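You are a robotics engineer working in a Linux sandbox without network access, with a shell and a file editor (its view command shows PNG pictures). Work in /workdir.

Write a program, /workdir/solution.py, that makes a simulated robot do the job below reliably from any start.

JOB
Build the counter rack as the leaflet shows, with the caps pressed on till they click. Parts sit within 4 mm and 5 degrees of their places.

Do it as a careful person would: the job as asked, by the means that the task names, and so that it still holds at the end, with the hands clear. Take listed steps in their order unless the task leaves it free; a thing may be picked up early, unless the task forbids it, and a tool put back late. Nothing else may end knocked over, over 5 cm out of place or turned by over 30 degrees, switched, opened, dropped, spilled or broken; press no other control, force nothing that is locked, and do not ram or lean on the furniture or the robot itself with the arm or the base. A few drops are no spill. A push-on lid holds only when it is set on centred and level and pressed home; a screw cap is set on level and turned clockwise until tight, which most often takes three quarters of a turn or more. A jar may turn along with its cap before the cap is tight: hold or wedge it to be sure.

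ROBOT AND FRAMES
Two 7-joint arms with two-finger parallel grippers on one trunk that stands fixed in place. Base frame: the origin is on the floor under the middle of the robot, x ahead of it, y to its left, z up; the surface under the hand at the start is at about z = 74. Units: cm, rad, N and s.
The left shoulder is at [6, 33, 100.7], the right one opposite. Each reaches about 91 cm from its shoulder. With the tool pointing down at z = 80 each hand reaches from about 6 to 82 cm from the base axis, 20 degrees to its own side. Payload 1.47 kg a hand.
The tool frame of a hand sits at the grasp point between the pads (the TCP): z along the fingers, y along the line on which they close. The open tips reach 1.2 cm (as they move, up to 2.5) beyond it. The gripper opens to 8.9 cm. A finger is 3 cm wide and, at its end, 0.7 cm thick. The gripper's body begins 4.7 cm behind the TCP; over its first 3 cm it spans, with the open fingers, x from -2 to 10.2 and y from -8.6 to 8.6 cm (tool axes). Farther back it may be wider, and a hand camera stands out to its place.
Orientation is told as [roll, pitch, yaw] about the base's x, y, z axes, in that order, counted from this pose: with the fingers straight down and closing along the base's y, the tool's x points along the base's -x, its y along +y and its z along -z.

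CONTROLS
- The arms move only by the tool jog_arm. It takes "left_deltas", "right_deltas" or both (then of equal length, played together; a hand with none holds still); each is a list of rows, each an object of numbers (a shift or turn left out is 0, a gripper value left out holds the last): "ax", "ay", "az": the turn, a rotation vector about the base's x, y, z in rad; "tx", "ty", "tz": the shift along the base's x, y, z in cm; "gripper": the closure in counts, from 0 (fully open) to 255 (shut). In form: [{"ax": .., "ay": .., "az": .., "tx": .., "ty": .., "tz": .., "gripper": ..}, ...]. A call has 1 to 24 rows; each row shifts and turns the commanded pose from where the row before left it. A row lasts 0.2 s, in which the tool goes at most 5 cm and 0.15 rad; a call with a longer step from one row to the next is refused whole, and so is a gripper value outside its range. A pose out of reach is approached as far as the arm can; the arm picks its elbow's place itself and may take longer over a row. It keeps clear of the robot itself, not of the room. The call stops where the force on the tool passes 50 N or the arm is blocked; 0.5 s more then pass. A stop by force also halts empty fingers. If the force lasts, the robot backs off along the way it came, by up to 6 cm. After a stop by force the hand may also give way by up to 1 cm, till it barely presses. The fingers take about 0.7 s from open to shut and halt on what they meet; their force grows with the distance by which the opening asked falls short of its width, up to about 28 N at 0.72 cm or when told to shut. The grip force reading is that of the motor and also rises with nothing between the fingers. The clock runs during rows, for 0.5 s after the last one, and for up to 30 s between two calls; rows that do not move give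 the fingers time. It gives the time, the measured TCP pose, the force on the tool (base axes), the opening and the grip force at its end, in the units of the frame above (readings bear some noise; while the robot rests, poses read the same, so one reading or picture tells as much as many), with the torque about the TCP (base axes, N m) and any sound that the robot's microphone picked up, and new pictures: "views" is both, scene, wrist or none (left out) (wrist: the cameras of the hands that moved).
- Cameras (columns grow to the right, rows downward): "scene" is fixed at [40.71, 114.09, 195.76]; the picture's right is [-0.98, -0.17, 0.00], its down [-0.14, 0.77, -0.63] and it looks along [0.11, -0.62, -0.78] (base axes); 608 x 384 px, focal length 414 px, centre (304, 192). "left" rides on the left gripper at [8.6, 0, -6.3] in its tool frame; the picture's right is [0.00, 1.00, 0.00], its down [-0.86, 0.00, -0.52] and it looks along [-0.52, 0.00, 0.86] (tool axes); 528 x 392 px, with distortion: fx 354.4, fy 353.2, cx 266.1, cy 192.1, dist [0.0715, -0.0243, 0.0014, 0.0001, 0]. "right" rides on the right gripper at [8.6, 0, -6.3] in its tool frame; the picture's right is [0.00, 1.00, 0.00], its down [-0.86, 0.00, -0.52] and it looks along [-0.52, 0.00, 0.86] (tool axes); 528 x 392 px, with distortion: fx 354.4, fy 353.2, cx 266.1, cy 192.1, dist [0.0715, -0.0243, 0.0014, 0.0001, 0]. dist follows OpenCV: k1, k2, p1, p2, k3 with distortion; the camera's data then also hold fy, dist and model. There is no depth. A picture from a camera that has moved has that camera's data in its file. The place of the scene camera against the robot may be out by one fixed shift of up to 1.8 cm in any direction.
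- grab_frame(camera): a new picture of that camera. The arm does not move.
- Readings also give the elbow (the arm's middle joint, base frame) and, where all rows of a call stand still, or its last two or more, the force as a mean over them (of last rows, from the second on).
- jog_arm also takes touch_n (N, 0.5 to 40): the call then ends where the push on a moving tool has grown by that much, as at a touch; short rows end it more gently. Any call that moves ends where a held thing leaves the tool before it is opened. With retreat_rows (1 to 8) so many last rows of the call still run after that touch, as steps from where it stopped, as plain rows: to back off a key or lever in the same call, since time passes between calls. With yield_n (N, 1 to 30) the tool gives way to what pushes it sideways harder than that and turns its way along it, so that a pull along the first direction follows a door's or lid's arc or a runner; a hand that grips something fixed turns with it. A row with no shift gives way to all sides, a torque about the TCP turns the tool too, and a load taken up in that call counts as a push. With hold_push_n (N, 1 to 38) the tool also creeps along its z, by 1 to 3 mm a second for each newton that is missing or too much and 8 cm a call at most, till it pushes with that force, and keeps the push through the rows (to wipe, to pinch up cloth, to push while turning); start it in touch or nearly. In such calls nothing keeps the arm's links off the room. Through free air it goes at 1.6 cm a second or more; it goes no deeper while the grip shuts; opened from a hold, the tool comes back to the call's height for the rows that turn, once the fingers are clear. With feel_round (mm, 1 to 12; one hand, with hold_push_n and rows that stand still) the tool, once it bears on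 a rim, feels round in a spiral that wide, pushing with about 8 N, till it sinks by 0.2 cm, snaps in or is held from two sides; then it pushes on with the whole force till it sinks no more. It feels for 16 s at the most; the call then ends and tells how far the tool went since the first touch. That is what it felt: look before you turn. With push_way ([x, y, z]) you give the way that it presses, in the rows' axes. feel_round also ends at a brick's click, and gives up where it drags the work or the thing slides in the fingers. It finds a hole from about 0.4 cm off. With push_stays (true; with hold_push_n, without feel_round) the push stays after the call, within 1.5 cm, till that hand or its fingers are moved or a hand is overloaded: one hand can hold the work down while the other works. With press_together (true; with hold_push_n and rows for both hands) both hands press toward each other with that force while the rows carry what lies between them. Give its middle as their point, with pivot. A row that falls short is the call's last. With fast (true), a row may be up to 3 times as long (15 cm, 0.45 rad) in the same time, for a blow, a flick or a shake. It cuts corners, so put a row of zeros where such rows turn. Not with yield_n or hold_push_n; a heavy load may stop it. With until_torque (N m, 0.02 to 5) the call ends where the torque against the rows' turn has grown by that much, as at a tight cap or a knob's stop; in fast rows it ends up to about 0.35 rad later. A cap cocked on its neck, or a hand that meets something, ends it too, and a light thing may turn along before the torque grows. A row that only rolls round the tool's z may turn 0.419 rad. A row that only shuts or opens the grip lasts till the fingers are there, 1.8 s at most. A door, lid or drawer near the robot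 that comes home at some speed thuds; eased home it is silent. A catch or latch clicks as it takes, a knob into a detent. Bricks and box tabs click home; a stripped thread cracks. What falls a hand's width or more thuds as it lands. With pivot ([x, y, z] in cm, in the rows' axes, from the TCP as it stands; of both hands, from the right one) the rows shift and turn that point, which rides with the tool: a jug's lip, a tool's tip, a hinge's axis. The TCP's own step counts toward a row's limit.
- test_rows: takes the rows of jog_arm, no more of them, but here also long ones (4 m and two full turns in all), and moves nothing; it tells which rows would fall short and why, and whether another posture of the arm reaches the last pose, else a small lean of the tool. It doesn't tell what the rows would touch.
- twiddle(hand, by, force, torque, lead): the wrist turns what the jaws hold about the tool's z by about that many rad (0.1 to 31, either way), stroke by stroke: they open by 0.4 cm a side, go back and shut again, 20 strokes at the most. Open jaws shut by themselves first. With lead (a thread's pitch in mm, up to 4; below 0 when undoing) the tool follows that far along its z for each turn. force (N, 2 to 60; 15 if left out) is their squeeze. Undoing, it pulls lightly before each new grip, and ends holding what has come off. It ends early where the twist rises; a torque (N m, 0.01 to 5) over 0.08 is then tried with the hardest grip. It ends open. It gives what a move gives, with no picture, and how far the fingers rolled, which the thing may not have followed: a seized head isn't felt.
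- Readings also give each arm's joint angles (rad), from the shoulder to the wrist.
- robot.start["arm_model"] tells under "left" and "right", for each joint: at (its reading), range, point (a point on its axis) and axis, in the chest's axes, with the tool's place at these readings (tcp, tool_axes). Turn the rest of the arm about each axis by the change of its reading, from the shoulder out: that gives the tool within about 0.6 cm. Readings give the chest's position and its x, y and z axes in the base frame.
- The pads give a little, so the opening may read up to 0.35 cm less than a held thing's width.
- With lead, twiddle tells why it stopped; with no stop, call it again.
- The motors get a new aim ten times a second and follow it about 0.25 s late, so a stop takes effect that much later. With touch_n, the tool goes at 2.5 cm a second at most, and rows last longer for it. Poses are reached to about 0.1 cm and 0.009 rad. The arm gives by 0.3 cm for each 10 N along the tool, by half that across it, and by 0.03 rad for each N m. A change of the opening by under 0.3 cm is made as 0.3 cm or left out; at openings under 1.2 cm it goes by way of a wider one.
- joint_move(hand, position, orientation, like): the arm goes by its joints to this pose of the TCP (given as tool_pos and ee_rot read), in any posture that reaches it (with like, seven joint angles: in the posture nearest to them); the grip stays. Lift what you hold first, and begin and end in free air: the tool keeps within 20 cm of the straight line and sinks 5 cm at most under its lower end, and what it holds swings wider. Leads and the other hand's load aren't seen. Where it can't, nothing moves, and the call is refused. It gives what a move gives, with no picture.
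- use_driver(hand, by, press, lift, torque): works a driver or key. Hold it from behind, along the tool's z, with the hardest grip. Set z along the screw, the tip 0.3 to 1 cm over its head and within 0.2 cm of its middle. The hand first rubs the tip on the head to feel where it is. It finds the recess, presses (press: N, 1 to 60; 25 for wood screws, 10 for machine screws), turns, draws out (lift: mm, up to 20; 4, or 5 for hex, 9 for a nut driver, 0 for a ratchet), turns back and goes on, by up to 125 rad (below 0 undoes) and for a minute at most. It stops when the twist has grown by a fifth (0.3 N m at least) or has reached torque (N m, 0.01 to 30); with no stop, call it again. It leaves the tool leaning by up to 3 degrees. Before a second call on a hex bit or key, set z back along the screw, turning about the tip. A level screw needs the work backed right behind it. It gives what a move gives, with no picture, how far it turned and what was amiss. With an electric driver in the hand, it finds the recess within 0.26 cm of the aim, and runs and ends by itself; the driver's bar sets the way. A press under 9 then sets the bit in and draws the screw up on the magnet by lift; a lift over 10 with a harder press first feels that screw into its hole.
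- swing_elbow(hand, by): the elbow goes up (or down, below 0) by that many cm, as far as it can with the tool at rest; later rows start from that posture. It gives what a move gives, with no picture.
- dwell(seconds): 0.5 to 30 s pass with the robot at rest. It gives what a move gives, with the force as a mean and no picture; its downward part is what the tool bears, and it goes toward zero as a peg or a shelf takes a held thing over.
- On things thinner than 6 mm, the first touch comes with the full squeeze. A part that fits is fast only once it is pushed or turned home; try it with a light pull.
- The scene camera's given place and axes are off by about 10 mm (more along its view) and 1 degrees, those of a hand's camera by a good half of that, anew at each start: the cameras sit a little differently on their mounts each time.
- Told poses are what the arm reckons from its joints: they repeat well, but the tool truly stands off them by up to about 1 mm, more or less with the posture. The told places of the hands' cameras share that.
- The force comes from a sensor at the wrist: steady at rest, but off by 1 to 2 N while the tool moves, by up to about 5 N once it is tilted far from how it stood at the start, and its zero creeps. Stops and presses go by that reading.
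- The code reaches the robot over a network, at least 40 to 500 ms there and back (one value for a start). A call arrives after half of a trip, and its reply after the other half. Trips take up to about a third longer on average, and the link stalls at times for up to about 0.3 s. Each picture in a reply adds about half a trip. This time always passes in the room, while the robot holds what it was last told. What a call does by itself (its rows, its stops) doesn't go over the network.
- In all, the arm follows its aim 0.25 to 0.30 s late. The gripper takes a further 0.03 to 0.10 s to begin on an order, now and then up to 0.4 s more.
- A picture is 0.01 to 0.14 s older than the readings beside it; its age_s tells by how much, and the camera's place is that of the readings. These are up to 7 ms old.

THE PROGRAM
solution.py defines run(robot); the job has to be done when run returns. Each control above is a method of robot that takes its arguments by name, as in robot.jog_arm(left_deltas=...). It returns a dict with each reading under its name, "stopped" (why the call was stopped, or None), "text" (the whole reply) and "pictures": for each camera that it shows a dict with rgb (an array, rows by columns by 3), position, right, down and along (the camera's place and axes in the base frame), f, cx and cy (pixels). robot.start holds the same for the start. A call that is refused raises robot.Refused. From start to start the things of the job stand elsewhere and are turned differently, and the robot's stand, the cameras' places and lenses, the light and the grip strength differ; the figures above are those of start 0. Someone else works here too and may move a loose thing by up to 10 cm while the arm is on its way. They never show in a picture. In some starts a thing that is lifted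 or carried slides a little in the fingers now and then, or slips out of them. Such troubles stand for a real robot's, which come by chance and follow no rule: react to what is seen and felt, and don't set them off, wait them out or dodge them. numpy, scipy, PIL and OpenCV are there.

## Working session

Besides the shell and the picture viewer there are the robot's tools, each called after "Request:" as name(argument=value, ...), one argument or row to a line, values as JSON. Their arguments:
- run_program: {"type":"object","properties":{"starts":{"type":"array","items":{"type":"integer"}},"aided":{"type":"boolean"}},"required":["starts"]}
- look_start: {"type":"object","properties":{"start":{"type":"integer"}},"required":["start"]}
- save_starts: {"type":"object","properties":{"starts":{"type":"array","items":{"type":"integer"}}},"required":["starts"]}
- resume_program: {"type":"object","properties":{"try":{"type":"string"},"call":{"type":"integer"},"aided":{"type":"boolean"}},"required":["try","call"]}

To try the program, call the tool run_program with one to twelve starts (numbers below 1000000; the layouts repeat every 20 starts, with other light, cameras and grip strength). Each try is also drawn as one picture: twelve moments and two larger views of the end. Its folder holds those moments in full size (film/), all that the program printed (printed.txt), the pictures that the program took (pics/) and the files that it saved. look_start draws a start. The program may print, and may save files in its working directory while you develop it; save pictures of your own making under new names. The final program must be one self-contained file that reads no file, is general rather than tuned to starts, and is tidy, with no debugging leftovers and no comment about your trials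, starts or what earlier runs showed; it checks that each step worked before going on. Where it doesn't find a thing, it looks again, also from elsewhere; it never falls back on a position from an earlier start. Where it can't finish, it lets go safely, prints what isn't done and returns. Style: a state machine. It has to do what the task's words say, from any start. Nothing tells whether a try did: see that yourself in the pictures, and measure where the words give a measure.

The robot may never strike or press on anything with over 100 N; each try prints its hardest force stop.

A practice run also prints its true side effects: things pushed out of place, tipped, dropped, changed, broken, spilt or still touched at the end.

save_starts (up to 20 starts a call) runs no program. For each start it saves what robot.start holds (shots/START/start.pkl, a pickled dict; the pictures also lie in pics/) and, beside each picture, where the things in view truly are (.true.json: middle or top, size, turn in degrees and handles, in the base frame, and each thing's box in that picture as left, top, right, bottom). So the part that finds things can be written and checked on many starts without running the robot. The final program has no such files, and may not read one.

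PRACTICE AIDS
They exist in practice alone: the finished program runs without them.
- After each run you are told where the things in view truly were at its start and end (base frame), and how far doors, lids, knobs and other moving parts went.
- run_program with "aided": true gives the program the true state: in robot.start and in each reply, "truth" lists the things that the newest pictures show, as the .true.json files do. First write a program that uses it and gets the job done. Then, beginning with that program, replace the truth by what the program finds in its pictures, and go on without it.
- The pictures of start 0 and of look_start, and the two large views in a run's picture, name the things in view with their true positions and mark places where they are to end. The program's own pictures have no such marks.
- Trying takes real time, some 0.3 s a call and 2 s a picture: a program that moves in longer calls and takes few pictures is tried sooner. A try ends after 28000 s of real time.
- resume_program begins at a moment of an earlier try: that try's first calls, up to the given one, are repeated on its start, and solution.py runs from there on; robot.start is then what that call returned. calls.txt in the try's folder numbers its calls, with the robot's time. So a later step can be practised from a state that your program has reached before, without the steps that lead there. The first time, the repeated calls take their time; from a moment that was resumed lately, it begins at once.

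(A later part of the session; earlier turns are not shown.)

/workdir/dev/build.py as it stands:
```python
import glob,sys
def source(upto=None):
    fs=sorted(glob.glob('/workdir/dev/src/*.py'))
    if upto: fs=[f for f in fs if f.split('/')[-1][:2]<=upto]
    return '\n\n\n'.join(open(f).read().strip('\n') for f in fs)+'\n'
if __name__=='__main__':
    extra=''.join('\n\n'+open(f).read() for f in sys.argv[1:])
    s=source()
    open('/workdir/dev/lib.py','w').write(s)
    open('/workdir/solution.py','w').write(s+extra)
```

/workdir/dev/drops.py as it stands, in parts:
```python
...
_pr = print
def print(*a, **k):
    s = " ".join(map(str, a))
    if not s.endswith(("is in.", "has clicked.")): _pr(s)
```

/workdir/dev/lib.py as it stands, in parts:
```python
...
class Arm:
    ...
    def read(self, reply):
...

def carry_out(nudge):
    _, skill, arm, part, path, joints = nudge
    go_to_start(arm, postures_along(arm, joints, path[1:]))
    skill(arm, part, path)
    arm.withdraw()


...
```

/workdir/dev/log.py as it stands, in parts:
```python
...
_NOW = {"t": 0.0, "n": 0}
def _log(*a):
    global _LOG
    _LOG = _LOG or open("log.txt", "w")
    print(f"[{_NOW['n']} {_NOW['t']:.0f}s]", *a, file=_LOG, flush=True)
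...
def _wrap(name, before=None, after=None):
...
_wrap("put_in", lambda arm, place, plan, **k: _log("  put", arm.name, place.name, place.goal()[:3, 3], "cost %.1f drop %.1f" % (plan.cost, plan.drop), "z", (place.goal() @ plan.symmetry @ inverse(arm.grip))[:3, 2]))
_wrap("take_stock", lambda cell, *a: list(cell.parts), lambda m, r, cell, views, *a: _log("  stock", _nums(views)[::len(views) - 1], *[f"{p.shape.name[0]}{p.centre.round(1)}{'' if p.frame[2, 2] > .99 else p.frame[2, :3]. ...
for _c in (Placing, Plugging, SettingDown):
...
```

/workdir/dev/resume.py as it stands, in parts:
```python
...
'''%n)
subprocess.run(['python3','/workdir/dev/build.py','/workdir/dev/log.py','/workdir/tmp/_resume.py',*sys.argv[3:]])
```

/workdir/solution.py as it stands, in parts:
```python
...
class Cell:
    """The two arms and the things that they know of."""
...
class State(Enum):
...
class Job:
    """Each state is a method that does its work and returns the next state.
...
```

```bash
cd /workdir && python3 - <<'E'
s=open('dev/drops.py').read()
s=s.replace('''    if not s.endswith(("is in.", "has clicked.")): _pr(s)''','''    if k or not s.endswith(("is in.", "has clicked.")): _pr(*a, **k)''')
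open('dev/drops.py','w').write(s)
s=open('dev/log.py').read()
if 'carry_out' not in s:
    s=s.replace('''_wrap("take_stock",''','''_wrap("carry_out", lambda n: _log("  nudge", n.skill.__name__, n.arm.name, n.part.shape.name, n.part.centre, "cost %.1f" % n.cost, "from", n.path[1][:3, 3], "to", n.path[-2][:3, 3], "z", n.path[1][:3, 2]))
_wrap("take_stock",''')
open('dev/log.py','w').write(s)
E
cat dev/cap_time.py; sleep 420; cat tmp/mockA.txt tmp/mockB.txt | cut -c1-220
```

```text
_LIMIT = 3400
_cc = Cell.call
def _capped(self, control, **kw):
    if _NOW["t"] > _LIMIT: raise RuntimeError("time cap")
    return _cc(self, control, **kw)
Cell.call = _capped
0 cpu 56s robot 1075s pics 126 moves 338 |uL3i1|uL2i2|uL6i2|uL9Hi1|bR13Hi6^1.2|bR5i1|dR4i2|bR9Hi2|bR3i1|dL6i1|cL4i3 PL25 |cR4i3 PR25 |cL3i2 PL0 |cL4i3 PR0  ['The rack is built.'] []
1 cpu 66s robot 1040s pics 126 moves 313 |cL32S|uL2i1|uL6i1|uL3i1|uL9Hi1|bR12Hi6^1.2|bR2i1|dR4i2|bR4i2|bR2i1|dL5i1|cL3i2 PL25 |cR3i3 PR25 |cL3i2 PL0 |cL4i3 PR0  ['The rack is built.'] []
2 cpu 65s robot 1017s pics 120 moves 327 |cL29S|uL3i1|uL3i2|uL4i1|uL3i1|bL6i3|bR3i2|dR5i2|bR5i3|bR2i1|dL5i1|cL3i2 PL25 |cL4i3 PR25 |cL3i2 PL0 |cL4i2 PR0  ['The rack is built.'] []
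3 cpu 72s robot 1184s pics 132 moves 382 |uL27S|cL29S|uL2i2|uL3i3|uL2i1|uL9Hi2|bR13Hi6^1.2|bR3i2|dR4i2|bR10Hi3|bR3i1|dL7i2|cL4i2 PL25 |cR3i2 PR25 |cR3i3 PL0 |cR4i2 PR0  ['The rack is built.'] []
4 cpu 64s robot 954s pics 120 moves 273 |cR28S|uL2i2|uR3i1|uR2i1|uL3i1|bR7i3|bR4i1|dR3i1|bR4i2|bR3i1|dL7i1|cL4i2 PL-25 |cR4i2 PR25 |cR3i2 PR0 |cR4i2 PR0  ['The rack is built.'] []
5 cpu 62s robot 1095s pics 123 moves 376 |uL3i2|uL5i2|uL3i1|uL9Hi1|bR13Hi6^1.2|bR3i2|dR4i2|bR6i2|bR3i1|dL5i2|cL4i2 PL-25 |cR4i3 PR-25 |cL3i2 PL0 |cL4i2 PR0  ['The rack is built.'] []
10 cpu 63s robot 977s pics 123 moves 296 |uL3i1|uL3i1|uL2i1|uL8Hi2|bR13Hi6^1.2|bR2i1|dR4i2|bR4i2|bR3i1|dL8i3|cL3i2 PL25 |cR4i2 PR25 |cL3i2 PL0 |cR3i2 PR0  ['The rack is built.'] []
11 cpu 59s robot 951s pics 120 moves 283 |uL3i1|uR2i1|uL2i1|uL9Hi2|bL6i3|bR4i1|dR3i1|bR5i4|bR2i1|dL6i2|cL3i2 PL25 |cR3i3 PR-25 |cL3i2 PL0 |cL3i2 PR0  ['The rack is built.'] []
12 cpu 53s robot 964s pics 123 moves 278 |uL4i1|uL3i2|uL4i1|uL4i1|bR13Hi6^1.2|bR7i3|dR6i3|bR11Hi3|bR5i2|dL5i1|cL3i2 PL25 |cR4i3 PR25 |cL3i2 PL0 |cL4i3 PL25  ['The rack is built.'] []
13 cpu 63s robot 906s pics 117 moves 271 |uL3i1|uL6i5|uL3i1|uL3i1|bR5i3|bR3i1|dR3i1|bR4i2|bR3i1|dL6i2|cL4i2 PL-25 |cR5i3 PR-25 |cL3i2 PL0 |cR4i2 PR0  ['The rack is built.'] []
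14 cpu 66s robot 1115s pics 123 moves 382 |uL3i1|uR4i2|uL2i1|uL9Hi1|bR14Hi6^1.2|bR3i1|dR4i2|bR5i3|bR4i1|dL5i1|cL3i2 PL25 |cR4i2 PR25 |cL3i2 PL0 |cL3i2 PR0  ['The rack is built.'] []
15 cpu 67s robot 1111s pics 126 moves 371 |uL3i1|uL6i3|uL8Hi2|uL11Hi1|bR13Hi5^1.2|bR2i2|dR4i1|bR6i3|bR2i1|dL5i2|cL3i2 PL-25 |cR4i3 PR25 |cL3i2 PL0 |cR3i2 PR0  ['The rack is built.'] []
```

```bash
cd /workdir && ls runs/023_start8/snap | sort -n | tr '\n' ' '; echo; grep -a -n "DROP" runs/023_start8/log.txt | head; sed -n 270,278p runs/023_start8/calls.txt | cut -c1-160; cat > tmp/stop_after.py <<'E'
_STOP = {"ins": 0}
_ins0 = Job.insert
def _ins_stop(self):
    r = _ins0(self); _STOP["ins"] += 1
    return State.LEAVE if _STOP["ins"] >= _MAXINS else r
Job.insert = _ins_stop
_T0 = []
_cc = Cell.call
def _capped(self, control, **kw):
    if _NOW["t"]:
        if not _T0: _T0.append(_NOW["t"])
        if _NOW["t"] > _T0[0] + _MAXT: raise RuntimeError("time cap")
    return _cc(self, control, **kw)
Cell.call = _capped
E
printf '_MAXINS = 2\n_MAXT = 700\n' > tmp/lim.py; python3 dev/resume.py 023_start8 274 tmp/lim.py tmp/stop_after.py; tail -30 solution.py | cut -c1-150
```

```text
0.pkl 29.pkl 37.pkl 39.pkl 42.pkl 78.pkl 86.pkl 108.pkl 124.pkl 154.pkl 162.pkl 183.pkl 191.pkl 212.pkl 222.pkl 227.pkl 274.pkl 303.pkl 335.pkl 378.pkl 416.pkl 444.pkl 479.pkl 508.pkl 540.pkl 575.pkl 612.pkl 643.pkl 686.pkl 717.pkl 748.pkl 775.pkl 808.pkl 839.pkl 876.pkl 913.pkl 963.pkl 999.pkl 
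242:[225 421s] DROP upright [ 76.6   18.58 108.43] [-0.06 -0.09  0.99]
270 481.5 s joint_move
271 481.6 s grab_frame
272 484.6 s joint_move
273 486.4 s joint_move
274 486.5 s grab_frame
275 501.3 s joint_move
276 503.5 s joint_move
277 505.1 s joint_move
278 505.2 s grab_frame
        d = _SNAP["arms"][arm.name]; arm.camera.error, arm.camera.table_tone = np.array(d["error"]), np.array(d["tone"])
        arm.way_back = [np.array(v) for v in d["way_back"]]
        if d["load"] is not None:
            arm.load, arm.grip, arm.pinch = cell.parts[d["load"]], np.array(d["grip"]), d["pinch"]; arm.load.frame = arm.tool @ arm.grip
        arm.withdraw()
    _NOW["n"] += 274 + 1
    return job
def run(robot):
    job = _restored(robot)
    job.run(State.SURVEY if job.unsure else State.ROUTE if job.carrier else State.CHOOSE)


_MAXINS = 2
_MAXT = 700


_STOP = {"ins": 0}
_ins0 = Job.insert
def _ins_stop(self):
    r = _ins0(self); _STOP["ins"] += 1
    return State.LEAVE if _STOP["ins"] >= _MAXINS else r
Job.insert = _ins_stop
_T0 = []
_cc = Cell.call
def _capped(self, control, **kw):
    if _NOW["t"]:
        if not _T0: _T0.append(_NOW["t"])
        if _NOW["t"] > _T0[0] + _MAXT: raise RuntimeError("time cap")
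    return _cc(self, control, **kw)
Cell.call = _capped
```

Request:
resume_program(
  try="023_start8",
  call=274,
  aided=true,
)

```text
start 8: the program ran to its end; ended at 757 s after 161 calls; force stops 0; side effects: none; picture: runs/024_start8/film.png
truly, at the start (base frame, cm): rack upright middle [72.5, 46.5, 84.7], turned 129.0 degrees; rack beam middle [62.6, -26.2, 75.1], turned 0.0 degrees; rack upright middle [61.9, 41.6, 85.5], turned 73.0 degrees; rack beam middle [59.1, -30.4, 75.1], turned 0.0 degrees; rack upright middle [81.8, 13.7, 84.7], turned 151.0 degrees; rack beam middle [50.3, -44.4, 75.1], turned -178.0 degrees; rack upright middle [75.4, 36.7, 84.7], turned 162.0 degrees; rack beam middle [60.4, -39.0, 75.1], turned -1.0 degrees; rack deck middle [59.5, 23.9, 75.4], turned 2.0 degrees; rack deck middle [68.4, -60.1, 75.4], turned 21.0 degrees; upright cap middle [39.4, -10.8, 74.9], turned -74.0 degrees; upright cap middle [86.1, -0.9, 74.9], turned 63.0 degrees; upright cap middle [48.3, -15.4, 74.9], turned -37.0 degrees; upright cap middle [39.6, -20.5, 74.9], turned -104.0 degrees; upright holder middle [54.4, 41.5, 75.5], turned -110.0 degrees; rack plinth middle [66.0, -5.0, 75.9], turned -90.0 degrees
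truly, at the end (base frame, cm): rack upright middle [59.5, -17.8, 85.9], turned 90.0 degrees; rack beam middle [62.6, -26.2, 75.1], turned 0.0 degrees; rack upright middle [72.5, 7.8, 85.9], turned -90.0 degrees; rack beam middle [59.1, -30.4, 75.1], turned 0.0 degrees; rack upright middle [59.5, 7.8, 85.9], turned -90.0 degrees; rack beam middle [50.3, -44.4, 75.1], turned -178.0 degrees; rack upright middle [72.5, -17.8, 85.9], turned 90.0 degrees; rack beam middle [72.5, -5.1, 81.3], turned 90.0 degrees; rack deck middle [59.5, 23.9, 75.4], turned 2.0 degrees; rack deck middle [68.4, -60.1, 75.4], turned 21.0 degrees; upright cap middle [39.4, -10.8, 74.9], turned -74.0 degrees; upright cap middle [45.1, 7.6, 74.9], turned 122.0 degrees; upright cap middle [48.3, -15.4, 74.9], turned -37.0 degrees; upright cap middle [39.6, -20.5, 74.9], turned -104.0 degrees; upright holder middle [54.4, 41.5, 75.5], turned -110.0 degrees
The near right upright is in.
The lower far beam is in.
```

```bash
cd /workdir && grep -a -v "    move" runs/024_start8/log.txt | cut -c1-250 | head -60; cat tmp/mockA.txt tmp/mockB.txt | grep -c "The rack is built.'\] \[\]"
```

```text
[275 0s] CHOOSE cpu 1
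[275 0s] NUDGE cpu 3
[275 0s]   nudge drag left upright [86.89 20.35 75.  ] cost -0.2 from [79.38 17.2  78.83] to [77.31 24.92 78.83] z [ 0.3  -0.3  -0.91]
[279 498s]     jog L G255 -> [77.88 18.75 84.33] F [ 0.1 -0.2 -0.1] op 0.0  
[280 501s]     jog L [ 1.49 -1.49 -4.53  0.    0.   -0.  ] -> [79.37 17.23 79.84] F [ 0.5 -0.3 -0.2] op 0.0  
[281 503s]     jog L [ 0.   0.  -2.3 -0.   0.   0. ] -> [79.44 17.2  78.77] F [ 0.6 -0.5  0.5] op 0.0 STOP stopped in row 3 (left hand) 
[282 508s]     jog L push7 -> [77.54 24.79 78.79] F [ 0.9 -0.8  7.3] op 0.0  
[283 511s]     jog L [0. 0. 4. 0. 0. 0.] -> [77.29 24.84 82.16] F [ 0.3 -0.5 -0.3] op 0.0  
[283 511s] SURVEY cpu 4
[287 518s]     jog L G212 -> [ 45.72  47.41 121.51] F [ 0.1 -0.2 -0.3] op 1.48  
[321 560s]   stock [289, 321] u[85.7 25.4 75. ][-0.  1. -0.]
[321 560s] CHOOSE cpu 11
[321 560s] PICK cpu 11
[321 560s]   pick left upright [85.66 25.41 75.  ] cost 11.4 at [0.   1.95 2.5 ] z [ 0. -1.  0.] y [1. 0. 0.] 2.0
[327 575s]     jog L G94 -> [77.41 24.68 84.99] F [ 0.7 -0.5  0.1] op 5.6  
[328 575s]   loose upright [-0.09 -0.04  0.  ] [ 0.  -0.  -0.2] sup 0.83 n 165 err [ 0.02 -0.08  0.  ] tilt 90.0/90
[329 577s]     jog L [-0.05 -0.06 -3.19  0.    0.   -0.  ] -> [77.37 24.67 81.76] F [ 0.3 -0.1 -0.1] op 5.6  
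[330 580s]     jog L [ 0.   0.  -4.8 -0.  -0.  -0. ] -> [77.31 24.67 76.98] F [ 0.6  0.  -0.5] op 5.6  
[331 581s]     jog L G255 -> [77.32 24.67 77.  ] F [ 0.6  0.3 -0.2] op 2.0  
[332 584s]     jog L [0.  0.  4.5 0.  0.  0. ] -> [77.35 24.63 81.45] F [ 0.4  0.  -1.5] op 2.0  
[332 584s] ROUTE cpu 12
[332 584s] HAND_OVER cpu 12
[332 584s]   handover from left at [-0.26  0.   17.47] z [ 0.26 -0.   -0.97] y [0. 1. 0.]
[352 609s]   load [345, 351] 352 [ 0.24 -0.22 -0.22] [-0.2 -0.2  0.1] sup 0.59 n 237
[352 609s]   work [ 0.23 -0.1  -0.11] [-0.6 -0.   0.3] err [ 0.15 -0.08 -0.09] tilt 45.7/46
[353 611s]     jog R G140 -> [ 40.83  -7.31 120.2 ] F [-0.6  0.2 -0.5] op 4.03  
[363 624s]     jog R [-1.23  1.67 -2.41 -0.   -0.    0.  ] -> [ 51.46 -17.35 108.88] F [-0.5 -0.3 -0.4] op 4.03  
[364 626s]     jog R [-2.13  2.55 -3.47  0.    0.   -0.  ] -> [ 49.32 -14.82 105.43] F [-0.4 -0.2 -0.4] op 4.03  
[365 628s]     jog R G255 -> [ 49.33 -14.84 105.43] F [-0.4 -0.1  0.1] op 2.0  
[366 629s]     jog L G140 -> [39.09 -8.21 96.45] F [ 0.8 -0.8  0. ] op 4.03  
[367 633s]     jog L [-3.73  4.4   5.55  0.    0.    0.  ] -> [ 35.3   -3.75 101.96] F [ 0.9 -0.7 -0.2] op 4.03  
[367 633s] ROUTE cpu 14
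[367 633s] INSERT cpu 14
[367 633s]   put right near right upright [ 59.65 -18.6   75.2 ] cost 0.6 drop 0.0 z [ 0.    0.26 -0.97]
[370 638s]     jog L G212 -> [51.06 -7.84 94.7 ] F [ 0.9 -1.4  0.1] op 1.45  
[375 643s]   load [371, 374] 375 [-0.11  0.    0.02] [0.4 0.5 0.2] sup 0.50 n 362
[375 643s]   work [-0.06 -0.07 -0.02] [0.4 0.4 0.2] err [ 0.12 -0.09  0.13] tilt 0.8/1 err [ 0.06 -0.07 -0.  ] tilt 0.0/0
[376 646s]     jog R [-0.15  0.19 -0.   -0.01 -0.01 -0.01] -> [ 59.43 -18.68 102.12] F [-0.4 -0.3 -0.3] op 2.0  
[377 648s]     jog R [ 0.   0.  -3.5  0.  -0.  -0. ] -> [ 59.46 -18.7   98.55] F [-0.5  0.  -0.4] op 2.0  
[382 653s]   load [378, 381] 382 [-0.11  0.11 -0.03] [-0.   0.1 -0.1] sup 0.53 n 351
[382 653s]   work [-0.04  0.08 -0.  ] [-0.1  0.1 -0.1] err [0.05 0.01 0.03] tilt 0.3/0 err [ 0.05 -0.02 -0.  ] tilt 0.0/0
[383 656s]     jog R [ 0.   -0.06  0.05  0.   -0.    0.  ] -> [ 59.41 -18.78  98.65] F [-0.5 -0.2 -0.3] op 2.0  
[384 661s]     jog R [ 0.   0.  -6.3 -0.  -0.   0. ] -> [ 59.46 -18.75  92.77] F [-0.7 -0.1  0. ] op 2.0 STOP stopped in row 21 (right han 
[384 661s]   settle True height 0.05 -> 0.05 to end [ 0.06  0.03 -0.05] [ 0.2 -0.3 -0.2]
[385 662s]     jog R G166 -> [ 59.47 -18.74  92.76] F [-0.3 -0.1 -0.1] op 3.13  
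[386 666s]     jog R [-0.04 -1.99  7.75  0.    0.    0.  ] -> [ 59.41 -20.78 100.52] F [-0.5 -0.3 -0.5] op 3.13  
[390 669s]   seated [387, 390] [-0.03 -0.06  0.07] [0.  0.  0.2] misfit 0.10 err [ 0.09 -0.12  0.12] tilt 0.0/0
[390 669s] CHOOSE cpu 18
[390 669s] PICK cpu 20
[390 669s]   pick right beam [ 60.56 -39.1   75.1 ] cost 5.5 at [2.75 0.   2.16] z [ 0.5  -0.   -0.87] y [-0. -1. -0.] 1.4
[398 685s]     jog R G112 -> [ 59.32 -39.07  84.17] F [-0.3  0.2 -0.4] op 5.05  
[399 685s]   loose beam [0.1  0.09 0.  ] [ 0.  -0.  -0.1] sup 0.71 n 88 err [ 0.27 -0.01  0.  ] tilt 0.0/0
[400 687s]     jog R [ 1.7   0.07 -2.77 -0.    0.   -0.  ] -> [ 61.01 -39.03  81.47] F [-0.3  0.2 -0.2] op 5.05  
[401 690s]     jog R [ 2.4  -0.04 -4.16  0.    0.   -0.  ] -> [ 63.4  -39.03  77.28] F [-0.2 -0.2 -0.2] op 5.05  
[402 691s]     jog R G255 -> [ 63.39 -39.04  77.27] F [-0.4 -0.5  0.1] op 1.39  
[403 694s]     jog R [0.  0.  4.5 0.  0.  0. ] -> [ 63.45 -39.1   81.78] F [-0.5  0.1 -1.4] op 1.39  
[403 694s] ROUTE cpu 20
[403 694s] INSERT cpu 20
[403 694s]   put right lower far beam [72.62 -5.03 81.2 ] cost 3.6 drop 0.0 z [ 0.    0.5  -0.86]
[406 705s]     jog R [  0.    0.  -15.9  -0.    0.    0. ] -> [68.29 -1.81 87.02] F [-0.3  0.  -1.4] op 1.39  
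20
```

```bash
cd /workdir && printf '_MAXINS = 1\n_MAXT = 700\n' > tmp/lim.py; python3 dev/resume.py 023_start4 462 tmp/lim.py tmp/stop_after.py
```

```text
(no output)
```

Request:
resume_program(
  try="023_start4",
  call=462,
  aided=true,
)

```text
start 4: the program ran to its end; ended at 1173 s after 160 calls; force stops 0; side effects: none; picture: runs/025_start4/film.png
truly, at the start (base frame, cm): rack upright middle [84.7, 40.2, 84.7], turned 102.0 degrees; rack beam middle [58.1, -30.4, 75.1], turned -1.0 degrees; rack upright middle [36.7, 13.2, 84.7], turned -73.0 degrees; rack beam middle [63.6, -36.3, 75.1], turned -1.0 degrees; rack upright middle [52.2, 40.9, 84.7], turned -82.0 degrees; rack beam middle [63.3, -40.2, 75.1], turned 2.0 degrees; rack upright middle [44.5, 25.8, 84.7], turned -139.0 degrees; rack beam middle [59.7, -44.5, 75.1], turned -1.0 degrees; rack deck middle [74.5, 16.0, 75.4], turned 2.0 degrees; rack deck middle [51.9, -56.3, 75.4], turned 178.0 degrees; upright cap middle [46.2, 7.5, 74.9], turned 121.0 degrees; upright cap middle [84.8, -16.9, 74.9], turned 170.0 degrees; upright cap middle [52.4, 1.1, 74.9], turned -80.0 degrees; upright cap middle [50.5, -12.0, 74.9], turned -171.0 degrees; rack plinth middle [66.0, -10.0, 75.9], turned -90.0 degrees
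truly, at the end (base frame, cm): rack upright middle [59.5, -22.8, 85.9], turned 90.0 degrees; rack beam middle [58.1, -30.6, 75.1], turned -1.0 degrees; rack upright middle [72.5, 2.8, 85.9], turned -90.0 degrees; rack beam middle [63.6, -36.3, 75.1], turned -1.0 degrees; rack upright middle [59.5, 2.8, 85.9], turned -90.0 degrees; rack beam middle [59.5, -10.0, 81.3], turned -90.0 degrees; rack upright middle [72.5, -22.8, 85.9], turned 89.0 degrees; rack beam middle [72.6, -10.0, 81.3], turned 90.0 degrees; rack deck middle [74.5, 16.0, 75.4], turned 2.0 degrees; rack deck middle [66.1, -10.1, 83.0], turned 90.0 degrees; upright cap middle [46.2, 7.5, 74.9], turned 121.0 degrees; upright cap middle [88.6, -9.6, 74.9], turned -175.0 degrees; upright cap middle [52.4, 1.1, 74.9], turned -80.0 degrees; upright cap middle [50.5, -12.0, 74.9], turned -171.0 degrees
SET_DOWN: the deck slipped out of the fingers
The lower deck is in.
```

```bash
cd /workdir && grep -a -v "    move" runs/025_start4/log.txt | cut -c1-250 | head -60
```

```text
[463 0s] CHOOSE cpu 1
[463 0s] PICK cpu 1
[463 0s]   pick right deck [ 62.49 -19.29  82.81] cost 39.0 at [-3.   -8.5   1.75] z [0. 1. 0.] y [0. 0. 1.] 2.0999999999999996
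[466 896s]     jog R G92 -> [ 62.43 -15.48  99.19] F [-0.1  0.3  0.4] op 5.68  
[467 896s]   loose deck [-0.52 -0.07 -0.37] [ 0.4  3.7 -0.3] sup 0.80 n 117 err [-0.33 -0.17 -0.56] tilt 86.6/90
[468 899s]     jog R [ 0.36 -0.31 -3.66  0.01  0.06 -0.  ] -> [ 62.74 -15.83  95.52] F [-0.9  0.5 -0.2] op 5.68  
[469 902s]     jog R [-0.27 -0.19 -4.79  0.    0.   -0.  ] -> [ 62.53 -15.97  90.69] F [-0.4  0.3 -0.2] op 5.68  
[470 903s]     jog R G255 -> [ 62.53 -15.93  90.91] F [-0.6  0.8  3.9] op 2.0  
[471 906s]     jog R [0.  0.  4.5 0.  0.  0. ] -> [ 62.51 -16.03  95.22] F [-0.4 -0.2 -2.1] op 2.0  
[471 906s] ROUTE cpu 1
[471 906s] SET_DOWN cpu 1
[471 906s]   put right table [ 48.1  -53.75  76.16] cost 1.7 drop 0.0 z [ 0.53  0.76 -0.38]
[481 926s]   load [477, 480] 481 [0.06 0.01 1.27] [ 7.2 -6.2  0.1] sup 0.65 n 171
[481 926s]   work [-0.02  0.17  1.31] [ 7.  -5.7  0.1] err [ 0.07 -0.03  0.1 ] tilt 13.8/13
[482 931s]     jog R [ 0.45  0.42 -0.16 -0.12  0.1   0.  ] -> [ 41.85 -57.6   86.95] F [-0.6 -0.3 -1.6] op 2.0  
[486 934s]   load [483, 485] 486 [ 0.09 -0.11 -0.2 ] [ 0.6 -0.3  0.1] sup 0.54 n 138
[486 934s]   work [ 0.16 -0.21 -0.27] [-0.2  0.3 -0.1] err [ 0.21 -0.21 -0.17] tilt 22.9/22
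[487 938s]     jog R [-0.17  0.16  0.25  0.   -0.01  0.  ] -> [ 41.65 -57.4   87.25] F [-0.2  0.2  0.5] op 0.0 STOP stopped in row 1 (right hand): the held thing left the tool; the commanded pose is now the measured one 
[487 938s] !! SET_DOWN the deck slipped out of the fingers sup 0.54 n 138
[487 938s] RECOVER cpu 10
[487 938s] SURVEY cpu 10
[505 973s]     jog R G212 -> [ 45.38 -43.89 115.41] F [-0.4  0.5  0.7] op 1.48  
[523 1004s]   faint cap [46.21  7.35 74.9 ] [493, 495, 497, 500, 502, 504, 508, 510, 512, 514, 516, 518, 520, 523] sup 0.00 n 0 
[523 1004s]   faint cap [46.21  7.35 74.9 ] [493, 495, 497, 500, 502, 504, 508, 510, 512, 514, 516, 518, 520, 523] sup 0.00 n 0 
[523 1004s]   stock [493, 523] d[ 46.9 -55.4  75.4]
[523 1004s] CHOOSE cpu 15
[523 1004s] PICK cpu 18
[523 1004s]   pick right deck [ 46.89 -55.39  75.4 ] cost 4.0 at [ 0.37 -7.05  4.32] z [-0.17  0.   -0.98] y [0. 1. 0.] 0.3
[527 1019s]     jog R G143 -> [ 49.46 -48.55  86.19] F [-0.5  0.1  0.5] op 3.88  
[528 1019s]   loose deck [-0.09  0.03  0.  ] [-0. -0.  0.] sup 0.78 n 99 err [ 0.   -0.16  0.  ] tilt 0.0/0
[529 1022s]     jog R [ 0.37 -0.29 -3.15  0.    0.    0.  ] -> [ 49.84 -48.83  83.11] F [-0.4  0.   0.7] op 3.88  
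[530 1024s]     jog R [ 0.69 -0.47 -4.73 -0.    0.    0.  ] -> [ 50.49 -49.31  78.33] F [-0.7  0.2  1.1] op 3.88  
[531 1026s]     jog R G255 -> [ 50.49 -49.3   78.34] F [-0.3  0.2  0.9] op 0.28  
[532 1029s]     jog R [0.  0.  4.5 0.  0.  0. ] -> [ 50.45 -49.34  82.74] F [-0.4  0.4 -2. ] op 0.32  
[532 1029s] ROUTE cpu 18
[532 1029s] INSERT cpu 18
[532 1029s]   put right lower deck [ 66.13 -10.07  81.66] cost 1.5 drop 0.0 z [ 0.    0.18 -0.98]
[535 1036s]     OTHER POSTURE [ 0.32 -0.01  0.01  1.7  -0.36  1.77 -0.36] [ 0.2   0.03  0.43  1.76 -0.53  1.86 -0.02] [ 0.46  0.02  0.16  1.76 -0.52  1.85 -0.03]
[536 1037s]     OTHER POSTURE [ 0.46  0.02  0.16  1.76 -0.52  1.85 -0.03] [ 0.23  0.04  0.55  1.78 -0.61  1.89  0.15] [ 0.54  0.04  0.23  1.78 -0.61  1.89  0.14]
[552 1057s]   load [546, 551] 552 [-0.29  0.02 -1.1 ] [-0.2  7.   0.8] sup 0.56 n 243
[552 1057s]   work [-0.3  -0.1  -1.19] [-0.2  7.1  0.6] err [ 0.14 -0.01 -0.  ] tilt 7.0/7 err [-0.09  0.02 -0.06] tilt 0.4/0
[553 1062s]     jog R [-0.48  0.14  0.3   0.   -0.12 -0.02] -> [ 58.53 -10.43 105.78] F [-0.6 -0.2 -2. ] op 0.36  
[559 1068s]   load [554, 558] 559 [-0.1  -0.01  0.03] [-0.4  0.2  0. ] sup 0.50 n 233
[559 1068s]   work [-0.08 -0.   -0.04] [0.1 0.5 0. ] err [ 0.07 -0.1  -0.03] tilt 0.7/0 err [-0.1   0.04 -0.11] tilt 0.5/0
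[560 1071s]     jog R [ 0.02  0.    0.01 -0.   -0.01  0.  ] -> [ 58.54 -10.43 105.77] F [-0.3  0.1 -2.1] op 0.36  
[561 1076s]     jog R [ 0.   0.  -7.4 -0.  -0.   0. ] -> [ 58.59 -10.36  98.5 ] F [-0.2 -0.3 -1.9] op 0.36  
[566 1081s]   faint beam [ 72.63 -10.    81.21] [562, 565] sup 0.07 n 2 
[566 1081s]   load [562, 565] 566 [-0.03  0.03  0.04] [-0.5  0.1 -0.2] sup 0.59 n 134
[566 1081s]   work [-0.01  0.04 -0.02] [-0.3 -0.2 -0.2] err [ 0.03 -0.04  0.02] tilt 0.5/0 err [ 0.06  0.02 -0.08] tilt 0.4/0
[567 1084s]     jog R [ 0.23 -0.1  -0.    0.01  0.    0.01] -> [ 58.79 -10.46  98.5 ] F [-0.4  0.  -2. ] op 0.36  
[568 1090s]     jog R [  0.     0.   -10.57   0.    -0.     0.  ] -> [ 58.86 -10.48  87.94] F [ 0.4  0.1 -2. ] op 0.36  
[582 1108s]   faint beam [ 72.61 -10.02  81.22] [571, 581] sup 0.00 n 0 
[582 1108s]   load [571, 581] 582 [-0.11 -0.01  0.03] [-0.1  0.6 -0.2] sup 0.66 n 193
[582 1108s]   work [-0.09 -0.05 -0.02] [ 0.   0.4 -0.1] err [ 0.   -0.02  0.07] tilt 0.5/0 err [ 0.07 -0.04 -0.08] tilt 0.4/0
[583 1111s]     jog R [ 0.01 -0.05 -0.11 -0.   -0.01  0.  ] -> [ 58.78 -10.49  87.82] F [-0.4  0.2 -2. ] op 0.36  
[584 1113s]     jog R [ 0.   0.  -1.9 -0.  -0.   0. ] -> [ 58.82 -10.53  86.25] F [-0.4 -0.2 -1.8] op 0.36 STOP stopped in row 7 (right hand 
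[604 1138s]   faint beam [ 72.74 -10.1   81.22] [599, 603] sup 0.00 n 0 
[604 1138s]   load [599, 603] 604 [ 0.02 -0.13 -0.03] [-0.2 -0.8  0. ] sup 0.58 n 123
[604 1138s]   work [ 0.08 -0.12 -0.01] [-0.1 -0.9  0. ] err [ 0.09 -0.07 -0.06] tilt 0.7/0 err [ 0.16 -0.11 -0.08] tilt 0.4/0
[604 1138s]   settle True height 0.07 -> -0.00 to end [-0.04  0.06  0.  ] [0.  0.7 0.1]
```

View /workdir/runs/025_start4/film.png

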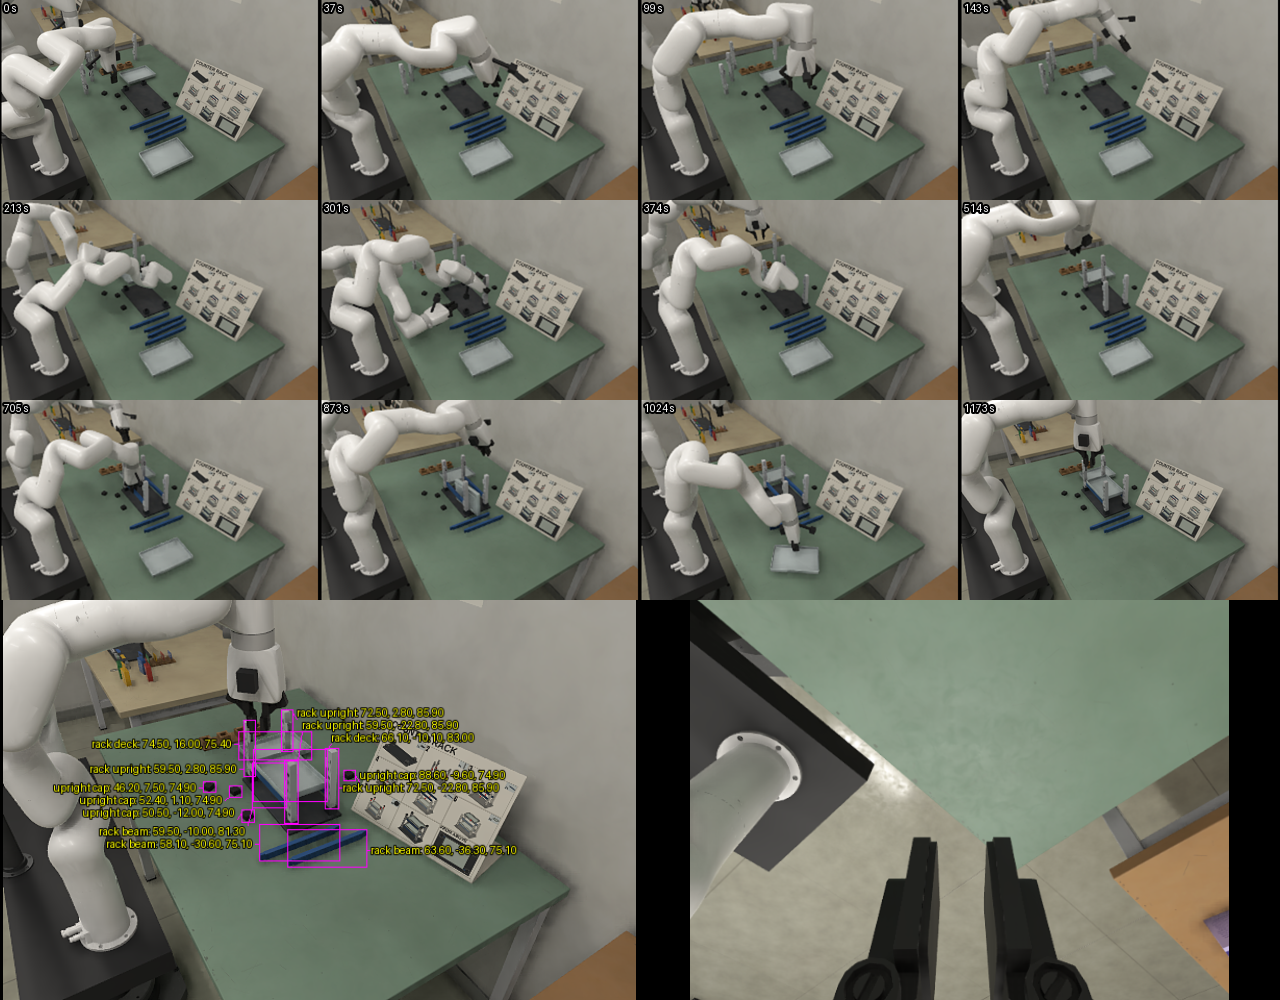

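```bash
cd /workdir && python3 dev/build.py dev/log.py dev/cap_time.py && mkdir -p tmp/src_026 && cp dev/src/*.py tmp/src_026/
```

```text
(no output)
```

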